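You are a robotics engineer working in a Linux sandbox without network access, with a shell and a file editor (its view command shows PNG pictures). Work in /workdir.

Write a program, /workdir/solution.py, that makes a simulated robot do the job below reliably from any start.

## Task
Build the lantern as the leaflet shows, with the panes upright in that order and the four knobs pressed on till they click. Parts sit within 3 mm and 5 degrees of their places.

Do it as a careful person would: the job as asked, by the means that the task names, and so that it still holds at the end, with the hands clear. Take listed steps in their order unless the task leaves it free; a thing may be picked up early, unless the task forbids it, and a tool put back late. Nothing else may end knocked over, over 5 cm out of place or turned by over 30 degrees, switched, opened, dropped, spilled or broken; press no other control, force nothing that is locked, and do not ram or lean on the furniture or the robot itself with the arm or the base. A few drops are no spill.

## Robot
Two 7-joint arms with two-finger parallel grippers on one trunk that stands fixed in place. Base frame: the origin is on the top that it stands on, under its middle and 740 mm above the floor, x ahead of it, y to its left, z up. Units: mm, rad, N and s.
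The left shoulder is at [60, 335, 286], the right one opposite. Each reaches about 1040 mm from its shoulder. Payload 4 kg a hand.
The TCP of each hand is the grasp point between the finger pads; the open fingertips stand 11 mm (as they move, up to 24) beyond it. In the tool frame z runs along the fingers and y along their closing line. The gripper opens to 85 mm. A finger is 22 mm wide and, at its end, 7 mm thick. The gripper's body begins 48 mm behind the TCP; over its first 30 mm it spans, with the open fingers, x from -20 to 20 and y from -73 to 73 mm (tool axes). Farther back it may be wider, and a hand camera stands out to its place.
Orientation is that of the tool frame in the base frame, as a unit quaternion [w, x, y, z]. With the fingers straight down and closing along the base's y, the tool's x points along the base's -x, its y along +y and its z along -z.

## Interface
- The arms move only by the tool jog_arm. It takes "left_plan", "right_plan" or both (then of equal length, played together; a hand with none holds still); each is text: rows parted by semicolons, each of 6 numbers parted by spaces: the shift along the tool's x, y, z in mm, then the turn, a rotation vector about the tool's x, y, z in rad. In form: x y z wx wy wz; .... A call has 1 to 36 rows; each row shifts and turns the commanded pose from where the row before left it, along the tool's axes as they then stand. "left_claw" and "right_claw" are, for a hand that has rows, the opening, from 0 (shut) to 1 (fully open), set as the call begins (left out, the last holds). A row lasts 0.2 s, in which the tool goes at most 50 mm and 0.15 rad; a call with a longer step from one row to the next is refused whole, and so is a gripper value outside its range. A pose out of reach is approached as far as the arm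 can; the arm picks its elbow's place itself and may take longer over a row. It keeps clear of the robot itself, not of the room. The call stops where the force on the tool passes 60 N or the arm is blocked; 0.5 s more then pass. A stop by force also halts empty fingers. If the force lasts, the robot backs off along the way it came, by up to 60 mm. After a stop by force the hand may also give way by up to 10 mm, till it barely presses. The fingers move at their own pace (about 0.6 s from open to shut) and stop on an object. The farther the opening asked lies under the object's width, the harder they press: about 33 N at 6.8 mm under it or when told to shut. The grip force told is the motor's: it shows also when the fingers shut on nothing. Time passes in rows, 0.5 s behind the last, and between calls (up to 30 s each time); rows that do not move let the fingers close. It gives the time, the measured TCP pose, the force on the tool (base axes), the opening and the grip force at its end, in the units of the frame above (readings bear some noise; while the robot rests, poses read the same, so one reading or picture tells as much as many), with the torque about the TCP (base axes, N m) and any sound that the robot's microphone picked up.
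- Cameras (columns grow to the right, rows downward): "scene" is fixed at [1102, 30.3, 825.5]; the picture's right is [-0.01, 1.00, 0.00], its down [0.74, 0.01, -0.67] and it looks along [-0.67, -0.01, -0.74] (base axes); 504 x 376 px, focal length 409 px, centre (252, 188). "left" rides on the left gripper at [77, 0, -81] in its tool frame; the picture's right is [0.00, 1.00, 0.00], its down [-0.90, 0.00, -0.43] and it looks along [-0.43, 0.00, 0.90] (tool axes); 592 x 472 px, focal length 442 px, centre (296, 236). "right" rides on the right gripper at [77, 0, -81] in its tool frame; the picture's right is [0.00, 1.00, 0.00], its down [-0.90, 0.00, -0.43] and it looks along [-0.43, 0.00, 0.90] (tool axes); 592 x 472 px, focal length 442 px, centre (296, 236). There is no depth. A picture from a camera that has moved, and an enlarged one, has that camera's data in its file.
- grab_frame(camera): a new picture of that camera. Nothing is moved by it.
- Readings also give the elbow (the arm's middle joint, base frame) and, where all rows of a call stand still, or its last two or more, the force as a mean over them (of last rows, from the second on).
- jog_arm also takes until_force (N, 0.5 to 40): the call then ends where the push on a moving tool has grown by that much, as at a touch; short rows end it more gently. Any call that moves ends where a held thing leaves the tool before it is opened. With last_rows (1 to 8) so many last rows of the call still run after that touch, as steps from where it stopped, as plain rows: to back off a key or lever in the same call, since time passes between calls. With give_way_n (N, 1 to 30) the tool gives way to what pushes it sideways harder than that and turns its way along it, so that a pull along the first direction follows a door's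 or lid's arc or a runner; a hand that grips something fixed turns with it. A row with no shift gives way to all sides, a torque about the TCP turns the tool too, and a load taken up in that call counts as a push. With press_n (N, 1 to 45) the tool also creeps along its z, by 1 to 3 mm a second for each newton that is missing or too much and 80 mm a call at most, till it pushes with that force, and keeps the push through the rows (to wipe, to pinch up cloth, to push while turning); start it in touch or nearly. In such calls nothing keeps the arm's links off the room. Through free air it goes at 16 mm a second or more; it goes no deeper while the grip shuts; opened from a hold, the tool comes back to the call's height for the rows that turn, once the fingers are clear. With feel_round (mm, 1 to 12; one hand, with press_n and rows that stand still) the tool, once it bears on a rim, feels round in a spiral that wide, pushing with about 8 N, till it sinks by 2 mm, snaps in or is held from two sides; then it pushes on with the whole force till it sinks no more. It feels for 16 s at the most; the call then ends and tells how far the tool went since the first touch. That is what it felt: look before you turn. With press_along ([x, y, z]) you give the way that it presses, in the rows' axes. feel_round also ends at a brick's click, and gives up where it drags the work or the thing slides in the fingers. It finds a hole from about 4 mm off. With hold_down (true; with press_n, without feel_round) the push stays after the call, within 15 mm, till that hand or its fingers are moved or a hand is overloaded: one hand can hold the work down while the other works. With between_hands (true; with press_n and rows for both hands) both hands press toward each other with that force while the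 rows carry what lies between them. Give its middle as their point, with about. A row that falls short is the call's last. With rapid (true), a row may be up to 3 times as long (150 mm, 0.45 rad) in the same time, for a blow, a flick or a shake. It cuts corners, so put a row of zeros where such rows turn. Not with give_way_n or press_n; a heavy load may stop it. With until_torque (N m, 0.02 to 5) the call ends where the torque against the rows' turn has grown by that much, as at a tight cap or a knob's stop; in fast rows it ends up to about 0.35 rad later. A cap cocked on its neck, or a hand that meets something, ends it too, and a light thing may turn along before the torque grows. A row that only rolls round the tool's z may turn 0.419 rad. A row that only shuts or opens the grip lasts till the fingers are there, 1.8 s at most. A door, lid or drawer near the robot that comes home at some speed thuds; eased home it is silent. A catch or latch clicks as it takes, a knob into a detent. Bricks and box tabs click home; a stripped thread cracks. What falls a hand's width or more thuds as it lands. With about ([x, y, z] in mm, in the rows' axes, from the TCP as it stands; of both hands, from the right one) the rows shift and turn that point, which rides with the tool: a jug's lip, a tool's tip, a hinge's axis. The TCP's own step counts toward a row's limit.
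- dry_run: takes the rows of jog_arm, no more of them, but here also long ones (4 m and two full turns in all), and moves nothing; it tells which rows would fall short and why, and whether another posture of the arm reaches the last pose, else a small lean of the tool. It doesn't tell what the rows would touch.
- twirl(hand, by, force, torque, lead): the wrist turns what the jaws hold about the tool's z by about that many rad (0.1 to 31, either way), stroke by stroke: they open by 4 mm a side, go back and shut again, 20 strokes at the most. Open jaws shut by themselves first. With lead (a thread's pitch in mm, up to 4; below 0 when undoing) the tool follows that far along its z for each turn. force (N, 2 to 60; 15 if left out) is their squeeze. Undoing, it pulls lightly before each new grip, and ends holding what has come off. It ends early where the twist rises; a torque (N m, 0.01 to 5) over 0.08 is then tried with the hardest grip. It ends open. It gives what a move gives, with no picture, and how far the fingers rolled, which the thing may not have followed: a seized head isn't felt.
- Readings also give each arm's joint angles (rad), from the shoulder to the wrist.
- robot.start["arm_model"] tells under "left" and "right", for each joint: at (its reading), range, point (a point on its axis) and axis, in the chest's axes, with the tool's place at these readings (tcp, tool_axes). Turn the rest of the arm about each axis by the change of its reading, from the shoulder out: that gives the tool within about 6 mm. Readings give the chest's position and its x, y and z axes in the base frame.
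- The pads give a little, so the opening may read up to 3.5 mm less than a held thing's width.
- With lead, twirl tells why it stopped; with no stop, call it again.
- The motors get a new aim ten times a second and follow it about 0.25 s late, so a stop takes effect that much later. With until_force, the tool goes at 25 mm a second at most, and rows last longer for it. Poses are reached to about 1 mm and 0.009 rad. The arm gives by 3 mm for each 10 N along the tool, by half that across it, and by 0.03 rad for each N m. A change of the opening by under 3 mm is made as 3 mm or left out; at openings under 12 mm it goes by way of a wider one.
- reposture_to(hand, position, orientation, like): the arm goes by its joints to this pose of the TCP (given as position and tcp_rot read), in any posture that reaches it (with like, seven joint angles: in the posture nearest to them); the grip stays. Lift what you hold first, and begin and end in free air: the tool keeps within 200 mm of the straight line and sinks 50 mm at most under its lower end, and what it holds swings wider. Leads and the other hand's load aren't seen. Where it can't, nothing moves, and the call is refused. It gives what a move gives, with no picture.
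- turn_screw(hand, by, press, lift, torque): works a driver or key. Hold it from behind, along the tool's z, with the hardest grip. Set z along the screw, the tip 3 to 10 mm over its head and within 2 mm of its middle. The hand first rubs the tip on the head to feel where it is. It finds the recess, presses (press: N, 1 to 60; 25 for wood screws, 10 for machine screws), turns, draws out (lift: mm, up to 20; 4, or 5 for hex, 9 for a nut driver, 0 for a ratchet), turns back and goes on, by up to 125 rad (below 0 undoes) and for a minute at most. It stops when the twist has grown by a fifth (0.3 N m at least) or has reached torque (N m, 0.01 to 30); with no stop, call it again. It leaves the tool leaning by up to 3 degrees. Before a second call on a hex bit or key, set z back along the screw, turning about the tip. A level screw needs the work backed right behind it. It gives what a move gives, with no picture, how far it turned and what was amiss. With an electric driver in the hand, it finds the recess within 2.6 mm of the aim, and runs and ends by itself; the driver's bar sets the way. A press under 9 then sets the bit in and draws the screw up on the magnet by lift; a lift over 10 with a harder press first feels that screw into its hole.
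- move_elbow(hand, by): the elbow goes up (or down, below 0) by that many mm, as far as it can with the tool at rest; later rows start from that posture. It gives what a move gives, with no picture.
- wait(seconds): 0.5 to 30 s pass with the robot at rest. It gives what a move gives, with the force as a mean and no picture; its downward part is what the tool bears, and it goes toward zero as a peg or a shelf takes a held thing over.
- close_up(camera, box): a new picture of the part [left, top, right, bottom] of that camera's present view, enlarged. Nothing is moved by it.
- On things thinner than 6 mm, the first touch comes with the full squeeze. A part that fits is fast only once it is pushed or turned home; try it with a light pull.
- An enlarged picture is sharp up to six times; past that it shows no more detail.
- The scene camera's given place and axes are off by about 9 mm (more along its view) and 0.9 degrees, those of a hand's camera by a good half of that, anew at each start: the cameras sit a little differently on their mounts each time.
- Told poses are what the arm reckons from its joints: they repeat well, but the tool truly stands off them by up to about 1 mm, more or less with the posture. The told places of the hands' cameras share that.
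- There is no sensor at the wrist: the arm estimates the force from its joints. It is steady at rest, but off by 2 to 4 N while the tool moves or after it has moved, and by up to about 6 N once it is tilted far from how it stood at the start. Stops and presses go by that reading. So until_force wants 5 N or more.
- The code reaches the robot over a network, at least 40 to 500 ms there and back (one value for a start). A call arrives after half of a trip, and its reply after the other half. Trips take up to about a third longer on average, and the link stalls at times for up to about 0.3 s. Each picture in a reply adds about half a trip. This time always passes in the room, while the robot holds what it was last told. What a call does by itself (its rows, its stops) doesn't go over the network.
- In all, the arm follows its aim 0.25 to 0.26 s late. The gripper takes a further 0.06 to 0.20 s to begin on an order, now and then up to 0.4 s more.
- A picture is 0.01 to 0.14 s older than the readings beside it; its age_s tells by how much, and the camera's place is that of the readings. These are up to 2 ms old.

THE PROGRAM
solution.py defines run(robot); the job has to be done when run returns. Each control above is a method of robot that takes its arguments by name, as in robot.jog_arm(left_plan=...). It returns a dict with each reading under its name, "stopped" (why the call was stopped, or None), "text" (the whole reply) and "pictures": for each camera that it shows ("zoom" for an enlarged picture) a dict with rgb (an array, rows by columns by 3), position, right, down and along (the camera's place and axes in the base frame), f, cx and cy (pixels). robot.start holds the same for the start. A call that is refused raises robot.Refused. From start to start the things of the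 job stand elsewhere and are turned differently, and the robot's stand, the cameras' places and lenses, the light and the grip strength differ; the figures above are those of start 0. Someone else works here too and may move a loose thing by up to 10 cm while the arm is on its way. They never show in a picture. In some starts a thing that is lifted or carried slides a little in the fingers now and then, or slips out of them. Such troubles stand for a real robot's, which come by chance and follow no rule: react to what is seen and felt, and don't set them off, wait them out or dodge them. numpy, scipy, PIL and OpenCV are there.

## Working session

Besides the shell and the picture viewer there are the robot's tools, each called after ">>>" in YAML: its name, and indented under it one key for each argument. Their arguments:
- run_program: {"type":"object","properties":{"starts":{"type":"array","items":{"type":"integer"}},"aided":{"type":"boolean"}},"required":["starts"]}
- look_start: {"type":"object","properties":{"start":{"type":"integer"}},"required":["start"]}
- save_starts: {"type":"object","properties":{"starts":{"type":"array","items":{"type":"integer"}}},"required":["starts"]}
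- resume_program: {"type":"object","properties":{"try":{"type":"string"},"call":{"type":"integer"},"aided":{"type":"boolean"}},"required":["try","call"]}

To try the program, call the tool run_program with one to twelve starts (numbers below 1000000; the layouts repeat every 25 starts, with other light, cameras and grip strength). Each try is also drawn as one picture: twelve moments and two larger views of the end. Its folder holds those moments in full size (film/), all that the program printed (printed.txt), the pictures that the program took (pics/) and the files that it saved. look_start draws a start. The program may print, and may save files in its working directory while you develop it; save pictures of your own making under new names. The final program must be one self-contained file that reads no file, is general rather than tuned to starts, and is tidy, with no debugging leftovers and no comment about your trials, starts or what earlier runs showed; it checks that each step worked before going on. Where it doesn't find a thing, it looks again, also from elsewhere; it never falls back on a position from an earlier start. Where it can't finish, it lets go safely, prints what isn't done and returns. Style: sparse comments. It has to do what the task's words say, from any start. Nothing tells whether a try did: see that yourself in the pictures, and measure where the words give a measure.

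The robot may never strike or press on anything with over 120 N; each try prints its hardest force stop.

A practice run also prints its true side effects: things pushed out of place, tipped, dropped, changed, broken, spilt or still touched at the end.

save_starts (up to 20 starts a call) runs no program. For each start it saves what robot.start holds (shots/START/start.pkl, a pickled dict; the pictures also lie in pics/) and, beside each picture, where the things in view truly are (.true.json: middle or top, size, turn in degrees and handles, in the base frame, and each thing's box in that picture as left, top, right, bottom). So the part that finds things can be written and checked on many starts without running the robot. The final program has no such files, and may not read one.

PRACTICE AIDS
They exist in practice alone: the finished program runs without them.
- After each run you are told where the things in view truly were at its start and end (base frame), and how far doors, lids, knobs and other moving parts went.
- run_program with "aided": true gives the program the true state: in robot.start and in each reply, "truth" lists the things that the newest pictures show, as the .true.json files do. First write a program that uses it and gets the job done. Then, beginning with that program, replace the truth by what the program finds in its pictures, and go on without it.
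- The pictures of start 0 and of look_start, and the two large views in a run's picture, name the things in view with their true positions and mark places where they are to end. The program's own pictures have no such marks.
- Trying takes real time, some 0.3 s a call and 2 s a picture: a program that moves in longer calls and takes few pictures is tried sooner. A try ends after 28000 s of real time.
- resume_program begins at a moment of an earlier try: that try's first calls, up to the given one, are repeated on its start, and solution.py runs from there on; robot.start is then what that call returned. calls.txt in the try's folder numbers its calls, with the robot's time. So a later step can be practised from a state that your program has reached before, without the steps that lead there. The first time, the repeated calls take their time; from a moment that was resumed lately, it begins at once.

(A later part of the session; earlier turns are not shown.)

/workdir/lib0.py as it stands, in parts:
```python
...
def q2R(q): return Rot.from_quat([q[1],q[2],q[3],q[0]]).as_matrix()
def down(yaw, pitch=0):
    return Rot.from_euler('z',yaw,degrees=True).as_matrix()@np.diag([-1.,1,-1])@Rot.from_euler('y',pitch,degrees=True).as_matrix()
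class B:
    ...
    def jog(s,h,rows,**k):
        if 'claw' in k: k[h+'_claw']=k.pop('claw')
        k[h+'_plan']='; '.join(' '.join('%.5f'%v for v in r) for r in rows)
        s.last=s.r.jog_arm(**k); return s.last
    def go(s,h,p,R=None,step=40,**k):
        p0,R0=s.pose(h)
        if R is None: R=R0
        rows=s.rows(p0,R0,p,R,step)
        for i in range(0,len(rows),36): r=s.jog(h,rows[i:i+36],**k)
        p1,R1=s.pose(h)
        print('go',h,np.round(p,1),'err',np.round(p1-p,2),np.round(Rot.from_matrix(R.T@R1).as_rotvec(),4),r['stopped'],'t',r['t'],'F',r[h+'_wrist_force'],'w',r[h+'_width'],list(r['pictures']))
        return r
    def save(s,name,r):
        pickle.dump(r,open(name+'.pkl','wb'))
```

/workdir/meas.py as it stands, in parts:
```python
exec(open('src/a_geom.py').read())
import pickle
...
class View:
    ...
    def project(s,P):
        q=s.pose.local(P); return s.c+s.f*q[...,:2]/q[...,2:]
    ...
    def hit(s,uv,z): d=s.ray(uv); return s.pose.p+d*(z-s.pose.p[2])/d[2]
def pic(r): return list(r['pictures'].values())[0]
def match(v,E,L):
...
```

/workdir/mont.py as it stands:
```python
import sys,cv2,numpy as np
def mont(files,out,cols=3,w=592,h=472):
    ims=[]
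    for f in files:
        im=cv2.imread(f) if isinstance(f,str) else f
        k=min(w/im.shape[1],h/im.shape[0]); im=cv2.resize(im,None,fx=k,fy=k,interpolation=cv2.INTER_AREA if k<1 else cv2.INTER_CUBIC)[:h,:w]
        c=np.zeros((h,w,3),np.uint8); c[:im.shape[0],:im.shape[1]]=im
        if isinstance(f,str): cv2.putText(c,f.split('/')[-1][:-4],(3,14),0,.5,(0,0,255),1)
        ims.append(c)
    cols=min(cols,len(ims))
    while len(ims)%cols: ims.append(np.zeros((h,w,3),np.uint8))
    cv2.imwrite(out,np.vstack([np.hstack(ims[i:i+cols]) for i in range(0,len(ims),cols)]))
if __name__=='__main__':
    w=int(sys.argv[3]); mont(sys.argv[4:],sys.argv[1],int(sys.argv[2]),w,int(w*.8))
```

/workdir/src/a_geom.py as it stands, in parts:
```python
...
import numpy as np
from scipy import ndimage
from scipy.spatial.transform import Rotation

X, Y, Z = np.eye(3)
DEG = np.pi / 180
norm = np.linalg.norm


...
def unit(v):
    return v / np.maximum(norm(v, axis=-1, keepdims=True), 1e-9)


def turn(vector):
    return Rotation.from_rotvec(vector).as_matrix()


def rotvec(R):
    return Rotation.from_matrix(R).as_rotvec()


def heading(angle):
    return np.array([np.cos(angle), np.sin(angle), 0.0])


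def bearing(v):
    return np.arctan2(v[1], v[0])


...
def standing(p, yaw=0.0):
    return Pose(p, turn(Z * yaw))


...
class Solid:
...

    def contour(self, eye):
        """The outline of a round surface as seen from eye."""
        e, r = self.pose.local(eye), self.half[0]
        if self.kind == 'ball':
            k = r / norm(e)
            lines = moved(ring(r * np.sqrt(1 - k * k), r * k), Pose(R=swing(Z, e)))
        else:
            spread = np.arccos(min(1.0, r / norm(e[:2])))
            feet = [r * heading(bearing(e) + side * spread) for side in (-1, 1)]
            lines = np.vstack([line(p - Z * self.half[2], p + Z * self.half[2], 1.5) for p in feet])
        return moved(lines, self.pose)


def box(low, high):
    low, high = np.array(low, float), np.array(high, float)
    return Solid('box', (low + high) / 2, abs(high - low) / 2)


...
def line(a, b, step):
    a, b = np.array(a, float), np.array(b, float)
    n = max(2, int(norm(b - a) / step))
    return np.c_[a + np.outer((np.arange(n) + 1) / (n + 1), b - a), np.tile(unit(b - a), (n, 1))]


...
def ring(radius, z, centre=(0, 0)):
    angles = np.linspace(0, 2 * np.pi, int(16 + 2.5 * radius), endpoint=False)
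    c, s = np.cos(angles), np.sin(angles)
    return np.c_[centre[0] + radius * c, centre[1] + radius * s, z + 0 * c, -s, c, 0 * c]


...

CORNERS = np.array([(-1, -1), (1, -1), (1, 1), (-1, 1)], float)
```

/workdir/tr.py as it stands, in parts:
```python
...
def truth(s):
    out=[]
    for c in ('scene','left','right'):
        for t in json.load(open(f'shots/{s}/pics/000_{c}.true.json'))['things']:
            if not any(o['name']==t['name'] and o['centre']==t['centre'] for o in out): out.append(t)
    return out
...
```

View /workdir/v/a.png

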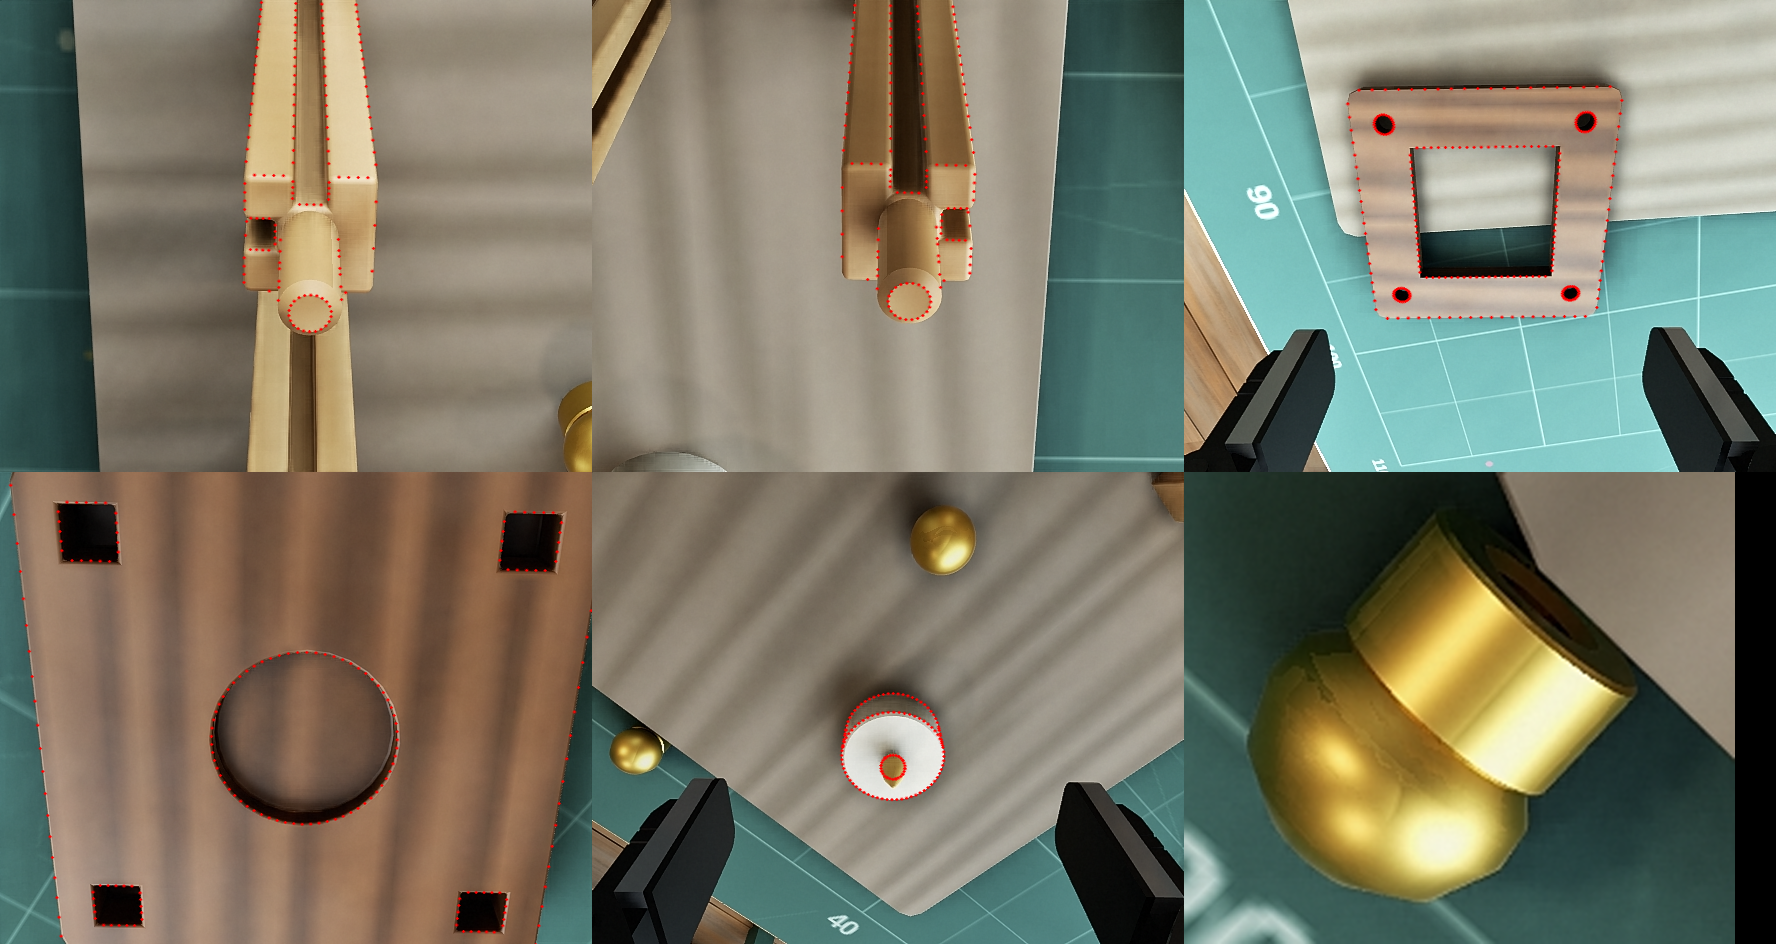

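```bash
cd /workdir
cat lib0.py > solution.py; cat >> solution.py <<'E'
import time
def run(robot):
    b=B(robot); h='right'; log=[]; t0=time.time()
    b.go('left',[400,400,400],down(40))
    R=down(-135); q=Rot.from_matrix(R).as_quat()
    b.last=robot.reposture_to(hand=h,position=[400,-200,330],orientation=[q[3],*q[:3]],like=[.37,.3,0,1.6,0,1.2,.4]); print(b.last['t'],b.last['right_joint angles'],b.last['right_position'])
    b.go(h,[420,23,260],R)
    def st(tag,rows):
        r=b.jog(h,rows+[[0]*6]*2); log.append((tag,np.sum(rows,0),r['right_position'],r['right_tcp_rot'],r['right_joint angles'],r['right_wrist_force']))
    st('0',[[0]*6])
    for ax in (0,1):
        for s in (.25,-.25):
            for i in range(10): st('a%d'%ax,[list(np.eye(6)[ax]*s)])
    for i in range(8): st('z',[[0,0,1,0,0,0]])
    for s in (.3,-.3):
        for i in range(6): st('zy',[[0,s,1,0,0,0]])
    for s in (.3,-.3):
        for i in range(6): st('zx',[[s,0,1,0,0,0]])
    for i in range(8): st('loop',[[-3,-3,-6,0,0,0],[0]*6,[1.5,1.5,3,0,0,0],[1.5+.2*(i>3),1.5-.2*(i>3),3,0,0,0]])
    b.save('log',log); print(time.time()-t0)
E
```

```text
(no output)
```

>>> run_program:
  starts: [0]
  aided: true

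```text
start 0: the program ran to its end; ended at 113 s after 84 calls; force stops 0; side effects: none; picture: runs/008_start0/film.png
truly, at the start (base frame, mm): lantern base middle [420.0, 23.0, 10.0], turned 78.0 degrees; battery tealight middle [311.0, -202.0, 34.0], turned 131.0 degrees; lantern post middle [146.0, -186.0, 69.0], turned 45.0 degrees; lantern post middle [183.0, -149.0, 69.0], turned 45.0 degrees; lantern post middle [220.0, -112.0, 69.0], turned 45.0 degrees; lantern post middle [257.0, -76.0, 69.0], turned 45.0 degrees; blossom pane middle [537.0, 165.0, 59.0], turned 37.0 degrees; sun pane middle [607.0, 72.0, 59.0], turned 37.0 degrees; leaf pane middle [502.0, 211.0, 59.0], turned 37.0 degrees; snowflake pane middle [572.0, 119.0, 59.0], turned 37.0 degrees; lantern frame middle [730.0, 216.0, 14.0], turned 124.0 degrees; lantern knob middle [321.0, -307.0, 11.0], turned -20.0 degrees; lantern knob middle [237.0, -189.0, 27.0], turned -164.0 degrees; lantern knob middle [280.0, -349.0, 9.0], turned 47.0 degrees; lantern leaflet middle [248.0, 177.0, 133.0], turned 45.0 degrees; lantern pane board middle [614.0, 188.0, 13.0], turned 37.0 degrees
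truly, at the end (base frame, mm): lantern base middle [420.0, 23.0, 10.0], turned 78.0 degrees; battery tealight middle [311.0, -202.0, 34.0], turned 131.0 degrees; lantern post middle [146.0, -186.0, 69.0], turned 45.0 degrees; lantern post middle [183.0, -149.0, 69.0], turned 45.0 degrees; lantern post middle [220.0, -112.0, 69.0], turned 45.0 degrees; lantern post middle [257.0, -76.0, 69.0], turned 45.0 degrees; blossom pane middle [537.0, 165.0, 59.0], turned 37.0 degrees; sun pane middle [607.0, 72.0, 59.0], turned 37.0 degrees; leaf pane middle [502.0, 211.0, 59.0], turned 37.0 degrees; snowflake pane middle [572.0, 119.0, 59.0], turned 37.0 degrees; lantern frame middle [730.0, 216.0, 14.0], turned 124.0 degrees; lantern knob middle [321.0, -307.0, 11.0], turned -20.0 degrees; lantern knob middle [237.0, -189.0, 27.0], turned -164.0 degrees; lantern knob middle [280.0, -349.0, 9.0], turned 47.0 degrees; lantern leaflet middle [248.0, 177.0, 133.0], turned 45.0 degrees; lantern pane board middle [614.0, 188.0, 13.0], turned 37.0 degrees
go left [400 400 400] err [-0.6  1.   0.5] [0.0024 0.0051 0.0002] None t 2.0 F [-0.5, -0.9, 0.1] w 85.3 []
8.7 [0.326, 0.134, -0.042, 1.639, 0.007, 1.368, 0.419] [399.7, -200.3, 330.1]
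go right [420  23 260] err [ 0.3 -0.3  0. ] [ 0.0037  0.0015 -0.0005] None t 11.2 F [0.7, -0.8, -0.4] w 85.3 []
77.15492248535156
```

```bash
cd /workdir; python3 -c "
from lib0 import *
import glob
L=pickle.load(open(sorted(glob.glob('runs/*/log.pkl'))[-1],'rb'))
R0=q2R(L[0][3]); p0=np.array(L[0][2]); c=np.zeros(3); q0=np.array(L[0][4])
for tag,d,p,q,j,f in L:
    c+=d[:3]; e=R0.T@(np.array(p)-p0)-c
    print(tag,'%.2f %.2f %.0f |'%tuple(c),'%.1f %.1f %.1f |'%tuple(e),*(Rot.from_matrix(R0.T@q2R(q)).as_rotvec()*1000).round().astype(int),'|',*((j-q0)*1000).round().astype(int))
"
```

```text
0 0.00 0.00 0 | 0.0 0.0 0.0 | 0 0 0 | 0 0 0 0 0 0 0
a0 0.25 0.00 0 | -0.2 -0.1 0.1 | 0 0 0 | 0 0 0 0 0 0 0
a0 0.50 0.00 0 | -0.4 -0.1 0.1 | 0 0 0 | 0 0 0 0 0 0 0
a0 0.75 0.00 0 | -0.7 -0.1 0.1 | 0 0 0 | 0 0 0 0 0 0 0
a0 1.00 0.00 0 | -0.9 -0.1 0.1 | 0 0 0 | 0 0 0 0 0 0 0
a0 1.25 0.00 0 | -0.4 0.9 0.3 | 0 0 0 | 0 2 2 -2 0 2 0
a0 1.50 0.00 0 | -0.7 0.8 0.2 | 0 0 0 | 0 2 2 -2 0 2 0
a0 1.75 0.00 0 | -0.2 0.1 0.4 | 0 0 0 | 1 4 2 -5 0 2 0
a0 2.00 0.00 0 | -0.4 0.1 0.4 | 0 0 0 | 1 2 2 -5 0 2 0
a0 2.25 0.00 0 | -0.7 0.1 0.4 | 0 0 0 | 1 4 2 -5 0 2 0
a0 2.50 0.00 0 | -0.9 0.1 0.4 | 0 0 0 | 1 4 2 -5 0 2 0
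a0 2.25 0.00 0 | -0.7 0.1 0.4 | 0 0 0 | 1 4 2 -5 0 2 0
a0 2.00 0.00 0 | -0.4 0.1 0.4 | 0 0 0 | 1 4 2 -5 0 2 0
a0 1.75 0.00 0 | -0.2 0.1 0.4 | 0 0 0 | 1 4 2 -5 0 2 0
a0 1.50 0.00 0 | 0.1 0.1 0.4 | 0 0 0 | 1 4 2 -5 0 2 0
a0 1.25 0.00 0 | 0.3 0.1 0.4 | 0 0 0 | 1 4 2 -5 0 2 0
a0 1.00 0.00 0 | -0.2 0.9 0.1 | 0 0 0 | 0 2 2 -2 0 0 0
a0 0.75 0.00 0 | 0.0 0.9 0.2 | 0 0 0 | 0 2 2 -2 0 0 0
a0 0.50 0.00 0 | -0.4 0.0 0.5 | 0 0 0 | 0 0 0 2 0 0 0
a0 0.25 0.00 0 | -0.1 0.0 0.6 | 0 0 0 | 0 0 0 0 0 0 0
a0 0.00 0.00 0 | 0.1 0.0 0.6 | 0 0 0 | 0 0 0 0 0 0 0
a1 0.00 0.25 0 | 0.1 -0.2 0.6 | 0 0 0 | 0 0 0 0 0 0 0
a1 0.00 0.50 0 | 0.1 -0.5 0.6 | 0 0 0 | 0 0 0 0 0 0 0
a1 0.00 0.75 0 | -0.6 -0.0 0.3 | 0 0 0 | -2 -2 0 4 0 -2 0
a1 0.00 1.00 0 | 0.1 0.5 0.4 | 0 0 0 | -2 0 0 0 0 0 2
a1 0.00 1.25 0 | 0.1 0.2 0.3 | 0 0 0 | -2 0 0 0 0 0 2
a1 0.00 1.50 0 | 0.1 -0.0 0.3 | 0 0 0 | -2 0 0 0 0 0 2
a1 0.00 1.75 0 | 0.1 -0.3 0.3 | 0 0 0 | -2 0 0 0 0 0 2
a1 0.00 2.00 0 | 0.1 -0.5 0.3 | 0 0 0 | -2 0 0 0 0 0 2
a1 0.00 2.25 0 | 0.1 -0.8 0.3 | 0 0 0 | -2 0 0 0 0 0 2
a1 0.00 2.50 0 | -0.7 -0.2 0.4 | 0 0 0 | -4 -2 0 4 0 -2 4
a1 0.00 2.25 0 | -0.7 0.0 0.5 | 0 0 0 | -4 -2 0 4 0 -2 4
a1 0.00 2.00 0 | -0.8 0.2 0.5 | 0 0 0 | -4 -2 0 4 0 -2 4
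a1 0.00 1.75 0 | -0.8 0.4 0.5 | 0 0 0 | -4 -2 0 4 0 -2 4
a1 0.00 1.50 0 | -0.0 -0.2 0.6 | 0 0 0 | -2 0 0 2 0 0 2
a1 0.00 1.25 0 | -0.1 0.1 0.5 | 0 0 0 | -2 0 0 2 0 0 2
a1 0.00 1.00 0 | -0.1 0.3 0.5 | 0 0 0 | -2 0 0 2 0 0 2
a1 0.00 0.75 0 | -0.1 0.6 0.5 | 0 0 0 | -2 0 0 2 0 0 2
a1 0.00 0.50 0 | -0.1 0.8 0.6 | 0 0 0 | -2 0 0 2 0 0 2
a1 0.00 0.25 0 | -1.0 0.5 0.4 | 0 0 0 | -2 -2 0 4 0 -2 0
a1 0.00 0.00 0 | -1.0 0.7 0.5 | 0 0 0 | -2 -2 0 4 0 -2 0
z 0.00 0.00 1 | -0.1 0.0 -0.3 | 0 0 0 | 0 0 0 2 0 -2 -1
z 0.00 0.00 2 | -0.1 0.1 -0.2 | 0 0 0 | 0 0 0 4 0 -3 -1
z 0.00 0.00 3 | -0.0 -0.1 -0.2 | 0 0 0 | 0 2 0 7 0 -7 -1
z 0.00 0.00 4 | 0.1 -0.2 0.1 | 0 0 0 | 0 2 0 9 2 -10 -1
z 0.00 0.00 5 | -0.0 -0.1 -0.3 | 0 0 0 | 0 2 0 11 2 -14 -1
z 0.00 0.00 6 | -0.2 0.2 -0.1 | 0 0 0 | 0 4 0 12 2 -16 -1
z 0.00 0.00 7 | -0.2 -0.1 0.1 | 0 0 0 | 0 4 0 16 2 -19 -1
z 0.00 0.00 8 | 0.1 -0.0 0.0 | 0 0 0 | 0 5 0 18 2 -23 -1
zy 0.00 0.30 9 | -0.7 0.3 -0.1 | 0 0 0 | -2 4 0 23 2 -26 -1
zy 0.00 0.60 10 | 0.2 0.6 -0.0 | 0 0 0 | -2 7 0 21 2 -28 0
zy 0.00 0.90 11 | 0.1 0.3 0.2 | 0 0 0 | -2 7 0 25 2 -31 0
zy 0.00 1.20 12 | 0.1 0.0 0.1 | 0 0 0 | -2 7 0 26 2 -35 0
zy 0.00 1.50 13 | -0.7 0.5 -0.0 | 0 0 0 | -4 7 0 32 2 -38 2
zy 0.00 1.80 14 | 0.0 1.0 0.3 | 0 0 0 | -6 9 0 30 2 -40 2
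zy 0.00 1.50 15 | -0.7 0.3 -0.0 | 0 0 0 | -4 9 0 35 2 -44 2
zy 0.00 1.20 16 | -0.0 -0.3 0.2 | 0 0 0 | -2 11 0 35 2 -45 0
zy 0.00 0.90 17 | 0.3 0.3 0.3 | 0 0 0 | -2 12 0 37 4 -49 0
zy 0.00 0.60 18 | -0.0 0.6 0.3 | 0 0 0 | -2 12 0 39 4 -51 -1
zy 0.00 0.30 19 | -0.0 1.0 0.3 | 0 0 0 | -2 14 0 40 4 -54 -1
zy 0.00 -0.00 20 | -0.8 0.4 0.3 | 0 0 0 | -2 12 0 46 4 -58 -3
zx 0.30 -0.00 21 | 0.4 0.5 0.2 | 0 0 0 | 0 16 0 42 4 -59 -3
zx 0.60 -0.00 22 | 0.1 0.6 0.3 | 0 0 0 | 0 18 0 44 4 -61 -3
zx 0.90 -0.00 23 | -0.1 0.2 0.3 | 0 0 0 | 0 18 0 47 4 -65 -3
zx 1.20 -0.00 24 | -0.6 0.2 0.4 | 0 0 0 | 0 19 0 49 4 -68 -3
zx 1.50 -0.00 25 | -0.2 0.7 -0.6 | 0 0 0 | 0 19 0 47 4 -68 -3
zx 1.80 -0.00 26 | -0.3 0.4 -0.1 | 0 0 0 | 0 21 0 49 4 -70 -3
zx 1.50 -0.00 27 | -0.3 0.6 0.2 | 0 0 0 | 0 23 0 51 4 -73 -3
zx 1.20 -0.00 28 | 0.0 0.4 0.3 | 0 0 0 | 0 23 0 54 5 -77 -3
zx 0.90 -0.00 29 | 0.3 0.5 0.2 | 0 0 0 | 0 25 0 56 5 -80 -3
zx 0.60 -0.00 30 | -0.2 0.3 -0.1 | 0 0 0 | 0 23 0 61 5 -84 -5
zx 0.30 -0.00 31 | 0.1 0.4 0.2 | 0 0 0 | 0 25 0 63 5 -85 -5
zx -0.00 -0.00 32 | 0.1 0.3 -0.0 | 0 0 0 | 0 25 0 65 5 -89 -5
loop -0.00 -0.00 32 | -0.5 0.2 -0.0 | 0 0 0 | -2 23 0 66 5 -91 -5
loop -0.00 -0.00 32 | -0.3 0.3 -0.0 | 0 0 0 | -2 25 0 66 5 -91 -5
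loop -0.00 -0.00 32 | -0.4 0.3 -0.4 | 0 0 0 | -2 23 -2 66 5 -89 -5
loop -0.00 -0.00 32 | -0.3 0.2 -0.1 | 0 0 0 | -2 23 -2 66 5 -91 -5
loop 0.20 -0.20 32 | -0.3 0.1 0.1 | 0 0 0 | -2 25 -2 66 7 -91 -7
loop 0.40 -0.40 32 | -0.2 0.6 -0.1 | 0 0 0 | -2 25 -4 65 7 -89 -7
loop 0.60 -0.60 32 | -0.4 0.3 0.1 | 0 0 0 | -2 25 -4 65 7 -89 -7
loop 0.80 -0.80 32 | -0.3 0.4 0.0 | 0 0 0 | -2 26 -4 63 7 -87 -8
```

```bash
cd /workdir; cat lib0.py > solution.py; cat >> solution.py <<'E'
def run(robot):
    b=B(robot); h='right'; log=[]
    b.go('left',[400,400,400],down(40))
    R=down(-180); q=Rot.from_matrix(R).as_quat()
    b.last=robot.reposture_to(hand=h,position=[480.4,-200.3,330],orientation=[q[3],*q[:3]],like=[.37,.3,0,1.6,0,1.2,-.3])
    def st(tag,rows,pic=False,**k):
        r=b.jog(h,rows+[[0]*6]*2,**k); log.append((tag,rows,r['right_position'],r['right_tcp_rot'],r['right_joint angles'],r['right_wrist_force']))
    e=np.eye(6)
    st('0',[[0]*6])
    for s in [.15]*14+[-.15]*14: st('x',[e[0]*s])
    for s in [1.3]*5+[-2.4]*4+[5.5,-5.2,5.5,-5.5]: st('y',[e[1]*s])
    for s in [.2]*8: st('yz',[e[1]*s+e[2]*3])
    for s in [.2]*6: st('yback',[e[1]*(s+4),e[1]*-4])
    for s in [.2]*6: st('yforce',[e[1]*s+e[2]*3],until_force=10)
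    for s in [.002]*10+[-.002]*6: st('rx',[e[3]*s])
    for s in [.002]*8: st('rxz',[e[3]*s+e[2]*3])
    for s in [.013]*4: st('ry',[e[4]*s])
    for s in [.013]*4+[.7]: st('rz',[e[5]*s])
    for s in [.003]*8: st('rxz',[e[3]*s+e[2]*3])
    b.save('log',log)
E
```

```text
(no output)
```

>>> run_program:
  starts: [0]
  aided: true

```text
start 0: the program crashed; ended at 124 s after 97 calls; force stops 0; side effects: none; picture: runs/009_start0/film.png
truly, at the start (base frame, mm): lantern base middle [420.0, 23.0, 10.0], turned 78.0 degrees; battery tealight middle [311.0, -202.0, 34.0], turned 131.0 degrees; lantern post middle [146.0, -186.0, 69.0], turned 45.0 degrees; lantern post middle [183.0, -149.0, 69.0], turned 45.0 degrees; lantern post middle [220.0, -112.0, 69.0], turned 45.0 degrees; lantern post middle [257.0, -76.0, 69.0], turned 45.0 degrees; blossom pane middle [537.0, 165.0, 59.0], turned 37.0 degrees; sun pane middle [607.0, 72.0, 59.0], turned 37.0 degrees; leaf pane middle [502.0, 211.0, 59.0], turned 37.0 degrees; snowflake pane middle [572.0, 119.0, 59.0], turned 37.0 degrees; lantern frame middle [730.0, 216.0, 14.0], turned 124.0 degrees; lantern knob middle [321.0, -307.0, 11.0], turned -20.0 degrees; lantern knob middle [237.0, -189.0, 27.0], turned -164.0 degrees; lantern knob middle [280.0, -349.0, 9.0], turned 47.0 degrees; lantern leaflet middle [248.0, 177.0, 133.0], turned 45.0 degrees; lantern pane board middle [614.0, 188.0, 13.0], turned 37.0 degrees
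truly, at the end (base frame, mm): lantern base middle [420.0, 23.0, 10.0], turned 78.0 degrees; battery tealight middle [311.0, -202.0, 34.0], turned 131.0 degrees; lantern post middle [146.0, -186.0, 69.0], turned 45.0 degrees; lantern post middle [183.0, -149.0, 69.0], turned 45.0 degrees; lantern post middle [220.0, -112.0, 69.0], turned 45.0 degrees; lantern post middle [257.0, -76.0, 69.0], turned 45.0 degrees; blossom pane middle [537.0, 165.0, 59.0], turned 37.0 degrees; sun pane middle [607.0, 72.0, 59.0], turned 37.0 degrees; leaf pane middle [502.0, 211.0, 59.0], turned 37.0 degrees; snowflake pane middle [572.0, 119.0, 59.0], turned 37.0 degrees; lantern frame middle [730.0, 216.0, 14.0], turned 124.0 degrees; lantern knob middle [321.0, -307.0, 11.0], turned -20.0 degrees; lantern knob middle [237.0, -189.0, 27.0], turned -164.0 degrees; lantern knob middle [280.0, -349.0, 9.0], turned 47.0 degrees; lantern post board middle [255.0, -184.0, 8.0], turned 45.0 degrees; lantern leaflet middle [248.0, 177.0, 133.0], turned 45.0 degrees
go left [400 400 400] err [ 0.5 -0.8  0.2] [ 0.0044 -0.0005  0.0002] None t 2.7 F [-1.8, -0.7, 0.5] w 85.3 []
Traceback (most recent call last):
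  File "solution.py", line 48, in run
    for s in [.013]*4+[.7]: st('rz',[e[5]*s])
                            ~~^^^^^^^^^^^^^^^
  File "solution.py", line 37, in st
    r=b.jog(h,rows+[[0]*6]*2,**k); log.append((tag,rows,r['right_position'],r['right_tcp_rot'],r['right_joint angles'],r['right_wrist_force']))
  File "solution.py", line 20, in jog
    s.last=s.r.jog_arm(**k); return s.last
           ~~~~~~~~~~~^^^^^
Refused: row 1 steps farther than a row can; nothing moved
```

```bash
cd /workdir; cat > t.py <<'E'
from lib0 import *
import glob,itertools
L=pickle.load(open(sorted(glob.glob('runs/*/log.pkl'))[-1],'rb'))
R0=down(-180); R=R0.copy(); p=np.array([480.4,-200.3,330]); print(L[0][2:4])
for tag,g in itertools.groupby(L,lambda l:l[0]):
    o=[]
    for _,rows,m,q,j,f in g:
        for r in rows: p=p+R@np.array(r[:3]); R=R@Rot.from_rotvec(r[3:]).as_matrix()
        if tag=='x': o.append('%.2f>%.1f'%(p[0],m[0]))
        elif tag[0]=='y': o.append('%.2f>%.1f'%(p[1],m[1]))
        else: o.append('(%.0f %.0f %.0f > %.0f %.0f %.0f)'%(*Rot.from_matrix(R@R0.T).as_rotvec()*1e3,*Rot.from_matrix(q2R(q)@R0.T).as_rotvec()*1e3))
    print(tag,*o)
E
python3 t.py
```

```text
([420.2, 23.6, 260.3], [-0.002, 0.924, 0.383, 0.0])Traceback (most recent call last):
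  File "/workdir/t.py", line 8, in <module>
    for r in rows: p=p+R@np.array(r[:3]); R=R@Rot.from_rotvec(r[3:]).as_matrix()
                                  ~^^^^
IndexError: invalid index to scalar variable.
```

```bash
cd /workdir; sed -i 's/\[.013\]\*4+\[.7\]/[.013]*4+[.35,.35]/' solution.py
```

```text
(no output)
```

>>> run_program:
  starts: [0]
  aided: true

```text
start 0: the program ran to its end; ended at 136 s after 106 calls; force stops 0; side effects: none; picture: runs/010_start0/film.png
truly, at the start (base frame, mm): lantern base middle [420.0, 23.0, 10.0], turned 78.0 degrees; battery tealight middle [311.0, -202.0, 34.0], turned 131.0 degrees; lantern post middle [146.0, -186.0, 69.0], turned 45.0 degrees; lantern post middle [183.0, -149.0, 69.0], turned 45.0 degrees; lantern post middle [220.0, -112.0, 69.0], turned 45.0 degrees; lantern post middle [257.0, -76.0, 69.0], turned 45.0 degrees; blossom pane middle [537.0, 165.0, 59.0], turned 37.0 degrees; sun pane middle [607.0, 72.0, 59.0], turned 37.0 degrees; leaf pane middle [502.0, 211.0, 59.0], turned 37.0 degrees; snowflake pane middle [572.0, 119.0, 59.0], turned 37.0 degrees; lantern frame middle [730.0, 216.0, 14.0], turned 124.0 degrees; lantern knob middle [321.0, -307.0, 11.0], turned -20.0 degrees; lantern knob middle [237.0, -189.0, 27.0], turned -164.0 degrees; lantern knob middle [280.0, -349.0, 9.0], turned 47.0 degrees; lantern leaflet middle [248.0, 177.0, 133.0], turned 45.0 degrees; lantern pane board middle [614.0, 188.0, 13.0], turned 37.0 degrees
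truly, at the end (base frame, mm): lantern base middle [420.0, 23.0, 10.0], turned 78.0 degrees; battery tealight middle [311.0, -202.0, 34.0], turned 131.0 degrees; lantern post middle [146.0, -186.0, 69.0], turned 45.0 degrees; lantern post middle [183.0, -149.0, 69.0], turned 45.0 degrees; lantern post middle [220.0, -112.0, 69.0], turned 45.0 degrees; lantern post middle [257.0, -76.0, 69.0], turned 45.0 degrees; blossom pane middle [537.0, 165.0, 59.0], turned 37.0 degrees; sun pane middle [607.0, 72.0, 59.0], turned 37.0 degrees; leaf pane middle [502.0, 211.0, 59.0], turned 37.0 degrees; snowflake pane middle [572.0, 119.0, 59.0], turned 37.0 degrees; lantern frame middle [730.0, 216.0, 14.0], turned 124.0 degrees; lantern knob middle [321.0, -307.0, 11.0], turned -20.0 degrees; lantern knob middle [237.0, -189.0, 27.0], turned -164.0 degrees; lantern knob middle [280.0, -349.0, 9.0], turned 47.0 degrees; lantern post board middle [255.0, -184.0, 8.0], turned 45.0 degrees; lantern leaflet middle [248.0, 177.0, 133.0], turned 45.0 degrees
go left [400 400 400] err [ 0.4 -0.7 -0.6] [-0.0005 -0.0044  0.0021] None t 2.7 F [-1.1, -1.2, 0.8] w 85.3 []
```

```bash
cd /workdir; python3 t.py
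```

```text
([480.4, -200.2, 329.8], [0.002, 1.0, 0.0, 0.002])
0 (0 0 0 > -4 -4 -0)
x 480.55>480.4 480.70>480.4 480.85>480.4 481.00>481.1 481.15>481.1 481.30>481.1 481.45>481.1 481.60>481.1 481.75>481.1 481.90>481.1 482.05>481.1 482.20>481.1 482.35>481.5 482.50>481.6 482.35>481.6 482.20>481.6 482.05>481.6 481.90>481.6 481.75>481.6 481.60>481.6 481.45>481.6 481.30>480.5 481.15>480.6 481.00>480.6 480.85>480.6 480.70>480.6 480.55>480.6 480.40>480.6
y -201.60>-201.0 -202.90>-202.5 -204.20>-203.8 -205.50>-204.8 -206.80>-206.3 -204.40>-204.3 -202.00>-202.2 -199.60>-200.0 -197.20>-197.3 -202.70>-202.2 -197.50>-197.5 -203.00>-202.6 -197.50>-197.3
yz -197.70>-197.3 -197.90>-198.2 -198.10>-198.4 -198.30>-198.2 -198.50>-198.0 -198.70>-198.0 -198.90>-199.1 -199.10>-199.2
yback -199.30>-199.5 -199.50>-199.7 -199.70>-199.5 -199.90>-199.8 -200.10>-200.3 -200.30>-200.1
yforce -200.50>-200.3 -200.70>-201.3 -200.90>-201.1 -201.10>-201.1 -201.30>-200.9 -201.50>-201.0
rx (2 0 -0 > 6 -4 -0) (4 0 0 > 6 -4 -0) (6 0 -0 > 6 -4 -0) (8 0 -0 > 6 -4 -0) (10 0 -0 > 6 -4 -0) (12 0 -0 > 14 -4 -0) (14 0 -0 > 12 -4 -0) (16 0 -0 > 12 -4 -0) (18 0 -0 > 12 -4 -0) (20 0 -0 > 22 -4 -0) (18 0 -0 > 20 -4 -0) (16 0 0 > 12 -4 -0) (14 0 0 > 14 -4 -0) (12 0 -0 > 12 -4 -0) (10 0 -0 > 12 -4 -0) (8 0 -0 > 12 -4 -0)
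rxz (10 0 -0 > 12 -4 -0) (12 0 -0 > 12 -4 -0) (14 0 -0 > 12 -4 -0) (16 0 -0 > 12 -4 -0) (18 0 -0 > 12 -4 -0) (20 0 -0 > 22 -4 -0) (22 0 -0 > 20 -2 -0) (24 0 -0 > 20 -2 -0)
ry (24 -13 -0 > 22 -12 -0) (24 -26 -0 > 22 -26 -0) (24 -39 -0 > 22 -38 -0) (24 -52 -1 > 22 -52 -2)
rz (24 -52 -14 > 22 -52 -10) (25 -52 -27 > 22 -52 -28) (25 -52 -40 > 22 -52 -36) (25 -51 -53 > 22 -52 -50) (34 -46 -403 > 34 -48 -401) (42 -41 -752 > 45 -43 -751)
rxz (45 -42 -752 > 45 -43 -750) (48 -43 -752 > 45 -43 -750) (51 -44 -752 > 45 -43 -750) (54 -45 -752 > 53 -39 -750) (57 -46 -752 > 57 -49 -750) (60 -47 -752 > 57 -49 -751) (62 -48 -752 > 57 -49 -751) (65 -50 -752 > 66 -45 -749)
```

```bash
cd /workdir; cat lib0.py > solution.py; cat >> solution.py <<'E'
def run(robot):
    b=B(robot); h='right'; log=[]; rng=np.random.default_rng(0)
    b.go('left',[400,400,400],down(40))
    R0=down(-160); q=Rot.from_matrix(R0).as_quat(); p0=np.array([480.,-200,330])
    b.last=robot.reposture_to(hand=h,position=list(p0),orientation=[q[3],*q[:3]],like=[.37,.3,0,1.6,0,1.2,-.3])
    cur=[p0.copy(),R0.copy()]
    def via(tag,ps,**k):
        rows=[]
        for p,R in ps:
            rows+=b.rows(cur[0],cur[1],p,R); cur[:]=[p,R]
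        r=b.jog(h,rows+[[0]*6]*2,**k); log.append((tag,cur[0],cur[1],r['right_position'],r['right_tcp_rot']))
    p0=p0-[0,0,190]
    via('0',[(p0,R0)])
    for tag,n,dp,dr in (('all',16,5,.04),('tr',12,5,0),('up',10,0,0)):
        for i in range(n):
            p=p0+rng.uniform(-1,1,3); R=Rot.from_rotvec(rng.uniform(-.008,.008,3)*(dr>0)).as_matrix()@R0
            via(tag,[(p+[dp,dp,5],R@Rot.from_rotvec([dr]*3).as_matrix()),(p,R)])
            if i%2: via(tag+' down',[(p-[0,0,k],R) for k in ((1,2,3,4) if i%4==1 else (4,))])
    b.save('log',log)
E
cat > t.py <<'E'
from lib0 import *
import glob,itertools
L=pickle.load(open(sorted(glob.glob('runs/*/log.pkl'))[-1],'rb'))
for tag,p,R,m,q in L:
    if 'down' in tag: print('   down: %.1f %.1f %.1f'%tuple(m-p),end='')
    else: print('\n',tag,'%.1f %.1f |'%tuple(p[:2]%1),'%.1f %.1f %.1f |'%tuple(m-p),'%.0f %.0f %.0f'%tuple(Rot.from_matrix(q2R(q)@R.T).as_rotvec()*1e3),end='')
E
```

```text
(no output)
```

>>> run_program:
  starts: [0]
  aided: true

```text
start 0: the program ran to its end; ended at 93 s after 60 calls; force stops 0; side effects: none; picture: runs/011_start0/film.png
truly, at the start (base frame, mm): lantern base middle [420.0, 23.0, 10.0], turned 78.0 degrees; battery tealight middle [311.0, -202.0, 34.0], turned 131.0 degrees; lantern post middle [146.0, -186.0, 69.0], turned 45.0 degrees; lantern post middle [183.0, -149.0, 69.0], turned 45.0 degrees; lantern post middle [220.0, -112.0, 69.0], turned 45.0 degrees; lantern post middle [257.0, -76.0, 69.0], turned 45.0 degrees; blossom pane middle [537.0, 165.0, 59.0], turned 37.0 degrees; sun pane middle [607.0, 72.0, 59.0], turned 37.0 degrees; leaf pane middle [502.0, 211.0, 59.0], turned 37.0 degrees; snowflake pane middle [572.0, 119.0, 59.0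], turned 37.0 degrees; lantern frame middle [730.0, 216.0, 14.0], turned 124.0 degrees; lantern knob middle [321.0, -307.0, 11.0], turned -20.0 degrees; lantern knob middle [237.0, -189.0, 27.0], turned -164.0 degrees; lantern knob middle [280.0, -349.0, 9.0], turned 47.0 degrees; lantern leaflet middle [248.0, 177.0, 133.0], turned 45.0 degrees; lantern pane board middle [614.0, 188.0, 13.0], turned 37.0 degrees
truly, at the end (base frame, mm): lantern base middle [420.0, 23.0, 10.0], turned 78.0 degrees; battery tealight middle [311.0, -202.0, 34.0], turned 131.0 degrees; lantern post middle [146.0, -186.0, 69.0], turned 45.0 degrees; lantern post middle [183.0, -149.0, 69.0], turned 45.0 degrees; lantern post middle [220.0, -112.0, 69.0], turned 45.0 degrees; lantern post middle [257.0, -76.0, 69.0], turned 45.0 degrees; blossom pane middle [537.0, 165.0, 59.0], turned 37.0 degrees; sun pane middle [607.0, 72.0, 59.0], turned 37.0 degrees; leaf pane middle [502.0, 211.0, 59.0], turned 37.0 degrees; snowflake pane middle [572.0, 119.0, 59.0], turned 37.0 degrees; lantern frame middle [730.0, 216.0, 14.0], turned 124.0 degrees; lantern knob middle [321.0, -307.0, 11.0], turned -20.0 degrees; lantern knob middle [237.0, -189.0, 27.0], turned -164.0 degrees; lantern post board middle [255.0, -184.0, 8.0], turned 45.0 degrees; lantern leaflet middle [248.0, 177.0, 133.0], turned 45.0 degrees; lantern pane board middle [614.0, 188.0, 13.0], turned 37.0 degrees
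go left [400 400 400] err [-0.6  1.   0.5] [0.0024 0.0051 0.0002] None t 2.0 F [-0.5, -0.9, 0.1] w 85.3 []
```

```bash
cd /workdir; python3 t.py
```

```text
 0 0.0 0.0 | -0.1 -0.2 -0.4 | 0 -2 1
 all 0.3 0.5 | 0.4 -0.2 0.0 | 1 -2 2
 all 0.2 0.5 | 0.3 -0.1 -0.5 | -4 -0 -2   down: -0.2 -0.3 0.0
 all 0.7 0.1 | 0.3 0.0 0.2 | 1 -3 -4
 all 0.6 0.8 | 0.0 0.2 0.2 | 2 -1 3   down: 0.2 0.2 -0.6
 all 0.2 0.8 | 0.1 0.0 0.2 | 4 -1 -2
 all 0.4 0.8 | 0.1 0.2 -0.3 | 0 2 -7   down: 0.3 -0.1 -0.2
 all 1.0 0.8 | -0.5 0.2 0.0 | 1 -5 -4
 all 0.2 0.7 | -0.1 -0.2 -0.1 | -1 -3 -1   down: 0.3 -0.1 -0.4
 all 0.2 0.7 | 0.4 0.0 0.0 | 1 -0 -3
 all 0.7 0.3 | 0.0 -0.3 -0.3 | 4 2 -2   down: 0.0 -0.0 -0.2
 all 0.8 0.4 | 0.1 0.4 -0.5 | 4 -2 -4
 all 0.4 0.9 | -0.1 -0.1 -0.6 | 2 1 0   down: -0.5 -0.1 -0.2
 all 0.9 0.9 | -0.2 -0.3 -0.2 | -1 2 -1
 all 0.9 0.9 | -0.3 0.5 -0.3 | 6 1 -2   down: 0.2 -0.0 -0.3
 all 0.8 0.5 | -0.0 0.2 -0.6 | -1 -3 -1
 all 0.9 0.9 | 0.2 0.3 -0.5 | 1 -0 -0   down: -0.5 0.6 -0.5
 tr 0.3 0.9 | -0.3 0.1 -0.4 | -1 -4 -1
 tr 0.6 0.8 | -0.3 0.4 0.5 | -1 -4 -1   down: -0.3 0.5 -0.2
 tr 0.1 0.5 | -0.4 -0.1 -0.3 | -1 -4 -1
 tr 0.5 0.0 | -0.1 -0.1 -0.2 | -4 -3 -1   down: 0.1 0.2 -0.6
 tr 0.7 0.9 | 0.0 -0.2 0.1 | -1 -4 -1
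 tr 0.8 0.5 | -0.5 0.2 0.3 | -4 -3 -1   down: -0.3 0.2 0.1
 tr 0.6 0.1 | -0.0 0.3 -0.2 | -1 -4 -1
 tr 0.9 0.7 | -0.0 0.2 -0.2 | -4 -3 -1   down: -0.0 0.1 -0.2
 tr 0.8 0.8 | 0.2 0.3 -0.4 | -1 -4 -1
 tr 0.0 0.7 | -0.0 0.1 -0.4 | -1 -4 -1   down: 0.5 0.4 -0.4
 tr 0.9 0.3 | -0.2 0.0 -0.6 | -4 -3 -1
 tr 1.0 1.0 | -0.2 0.1 0.1 | -4 -3 -1   down: 0.2 0.0 -0.5
 up 0.8 0.0 | 0.2 0.1 -0.6 | -4 -3 -1
 up 0.8 0.6 | -0.3 0.3 -0.4 | -4 -3 -1   down: -0.2 0.2 -0.0
 up 0.7 0.5 | -0.1 0.4 -0.3 | -4 -3 -1
 up 0.8 0.8 | -0.4 0.2 -0.6 | -4 -3 -1   down: 0.1 0.2 -0.3
 up 0.0 0.2 | 0.1 0.2 -0.7 | -4 -3 -1
 up 1.0 0.2 | -0.6 0.1 -0.1 | -4 -3 -1   down: -0.1 0.4 -0.8
 up 0.2 0.2 | 0.2 -0.2 -0.3 | -4 -3 -1
 up 0.4 0.8 | 0.0 0.3 -0.3 | -1 -4 -1   down: -0.2 0.4 -0.4
 up 0.7 0.9 | -0.0 -0.0 -0.2 | -4 -3 -1
 up 0.1 0.1 | 0.1 0.4 -0.1 | -4 -3 -1   down: 0.2 0.6 -0.9
```

```bash
cd /workdir
python3 - <<'E'
s=open('src/a_geom.py').read()
s=s.replace("from scipy.spatial.transform import Rotation\n","")
s=s.replace("return Rotation.from_rotvec(vector).as_matrix()","return cv2.Rodrigues(np.array(vector, float))[0]")
s=s.replace("return Rotation.from_matrix(R).as_rotvec()","return cv2.Rodrigues(np.ascontiguousarray(R))[0].ravel()")
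s=s.replace("from scipy import ndimage\n","from scipy import ndimage\nfrom scipy.spatial.transform import Rotation\n")
open('old_geom.py','w').write(s)
i=s.index("    def contour(self"); j=s.index("def box(low")
s=s[:i].rstrip()+"\n\n\n"+s[j:]
s=s.replace("\n\nCORNERS = np.array([(-1, -1), (1, -1), (1, 1), (-1, 1)], float)\n",'''

def contour(profile, eye):
    """The outline that a body of revolution, given as (radius, height) pairs, shows to eye."""
    profile = np.array(profile, float)
    normals = unit(np.diff(profile, axis=0)[:, ::-1] * (1, -1))
    out = [np.zeros((0, 6))]
    for k, ((r, z), (r2, z2), (nr, nz)) in enumerate(zip(profile, profile[1:], normals)):
        cos = (r - nz * (eye[2] - z) / max(nr, 1e-6)) / max(norm(eye[:2]), 1e-6)
        if abs(cos) < 1:
            for side in (-1, 1):
                way = heading(bearing(eye) + side * np.arccos(cos))
                out.append(line(way * r + Z * z, way * r2 + Z * z2, 1.5))
        if k and normals[k - 1, 1] < nz:
            rim = ring(r, z)
            sight = np.c_[rim[:, :2] @ eye[:2] / r - r, eye[2] - rim[:, 2]]
            out.append(rim[(sight @ normals[k - 1]) * (sight @ normals[k]) < 0])
    return np.vstack(out)
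''')
s=s.replace("norm = np.linalg.norm\n","CORNERS = np.array([(-1, -1), (1, -1), (1, 1), (-1, 1)], float)\nnorm = np.linalg.norm\nrng = np.random.default_rng(0)\n")
open('src/a_geom.py','w').write(s)
E
sed -i "s#src/a_geom.py#old_geom.py#" meas.py
cat > t.py <<'E'
from meas import *
import os,json
np.set_printoptions(suppress=True,linewidth=200)
rng=np.random.default_rng(0)
C={}
def pts(t):
    n=t['name']; P=standing(t['centre'],t['yaw']*DEG); u=rng.uniform(-1,1,(60,3))
    if t['tilt']>10: return None,None
    if 'base' in n: return 'base',P@(u*[33,33,0]+[0,0,10])
    if 'frame' in n: return 'frame',P@np.c_[u[:,0]*30,44*np.sign(u[:,1]),5+0*u[:,0]]
    if 'board' in n: return 'board',P@(u*[20,20,0]+[-10,0,8 if 'post' in n else -4])
    if n.endswith('post'): return 'post',P@(u*[3,3,35])
    if n.endswith('pane'): return n[:4],P@np.c_[u[:,0]*22,0*u[:,0],np.where(u[:,2]>0,38,-25)]
    if 'knob' in n: return 'knob',P@(u*4)
    if 'tea' in n: return 'tea',P@(u*[11,11,0]+[0,0,-3])
    return None,None
for s in sorted(map(int,os.listdir('shots'))):
    d=pickle.load(open(f'shots/{s}/start.pkl','rb'))
    for c in ('left','right','scene'):
        v=View(d['pictures'][c]); T=json.load(open(f'shots/{s}/pics/000_{c}.true.json'))['things']
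        hsv=cv2.cvtColor(v.rgb.astype(np.float32)/255,cv2.COLOR_RGB2HSV)
        for t in T:
            k,P=pts(t)
            if not k or (c=='scene' and k not in('base','board')): continue
            u=v.project(P).round().astype(int); ok=(u>=0).all(1)&(u<v.rgb.shape[1::-1]).all(1)
            C.setdefault(k,[]).append(hsv[u[ok,1],u[ok,0]])
        m=(hsv[...,0]>150)&(hsv[...,0]<200)&(hsv[...,1]>.2)&(hsv[...,2]>.25)
        if m.sum()>5000: C.setdefault('mat',[]).append(hsv[m][rng.integers(m.sum(),size=30)]); C.setdefault('matrgb',[]).append(np.median(v.rgb[m],0)[None]/np.median(v.rgb[m],0)[1])
ims=[]
for k,a in C.items():
    a=np.vstack(a)
    if k=='matrgb': print(np.percentile(a,[0,5,50,95,100],axis=0).round(2)); continue
    im=np.zeros((260,400,3),np.uint8); col=cv2.cvtColor(a[None].astype(np.float32),cv2.COLOR_HSV2BGR)[0]*255
    warm=k not in('mat','snow','leaf','blos')
    for g in range(11): cv2.line(im,(g*40,0),(g*40,260),(50,50,50)); cv2.line(im,(0,255-g*25),(400,255-g*25),(50,50,50)); cv2.putText(im,str(g*10-20 if warm else g*40),(g*40,258),0,.35,(255,255,255))
    for p,c in zip(a,col): cv2.circle(im,(int(((p[0]+20)%360)*4 if warm else p[0]),int(255-p[1]*250)),1,tuple(map(float,c)),-1)
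    cv2.putText(im,k,(5,20),0,.7,(255,255,255)); ims.append(im)
import mont; mont.mont(ims,'v/a.png',4,400,260)
E
python3 t.py
```

```text
[[0.56 1.   0.89]
 [0.6  1.   0.93]
 [0.62 1.   0.97]
 [0.65 1.   1.01]
 [0.67 1.   1.05]]
```

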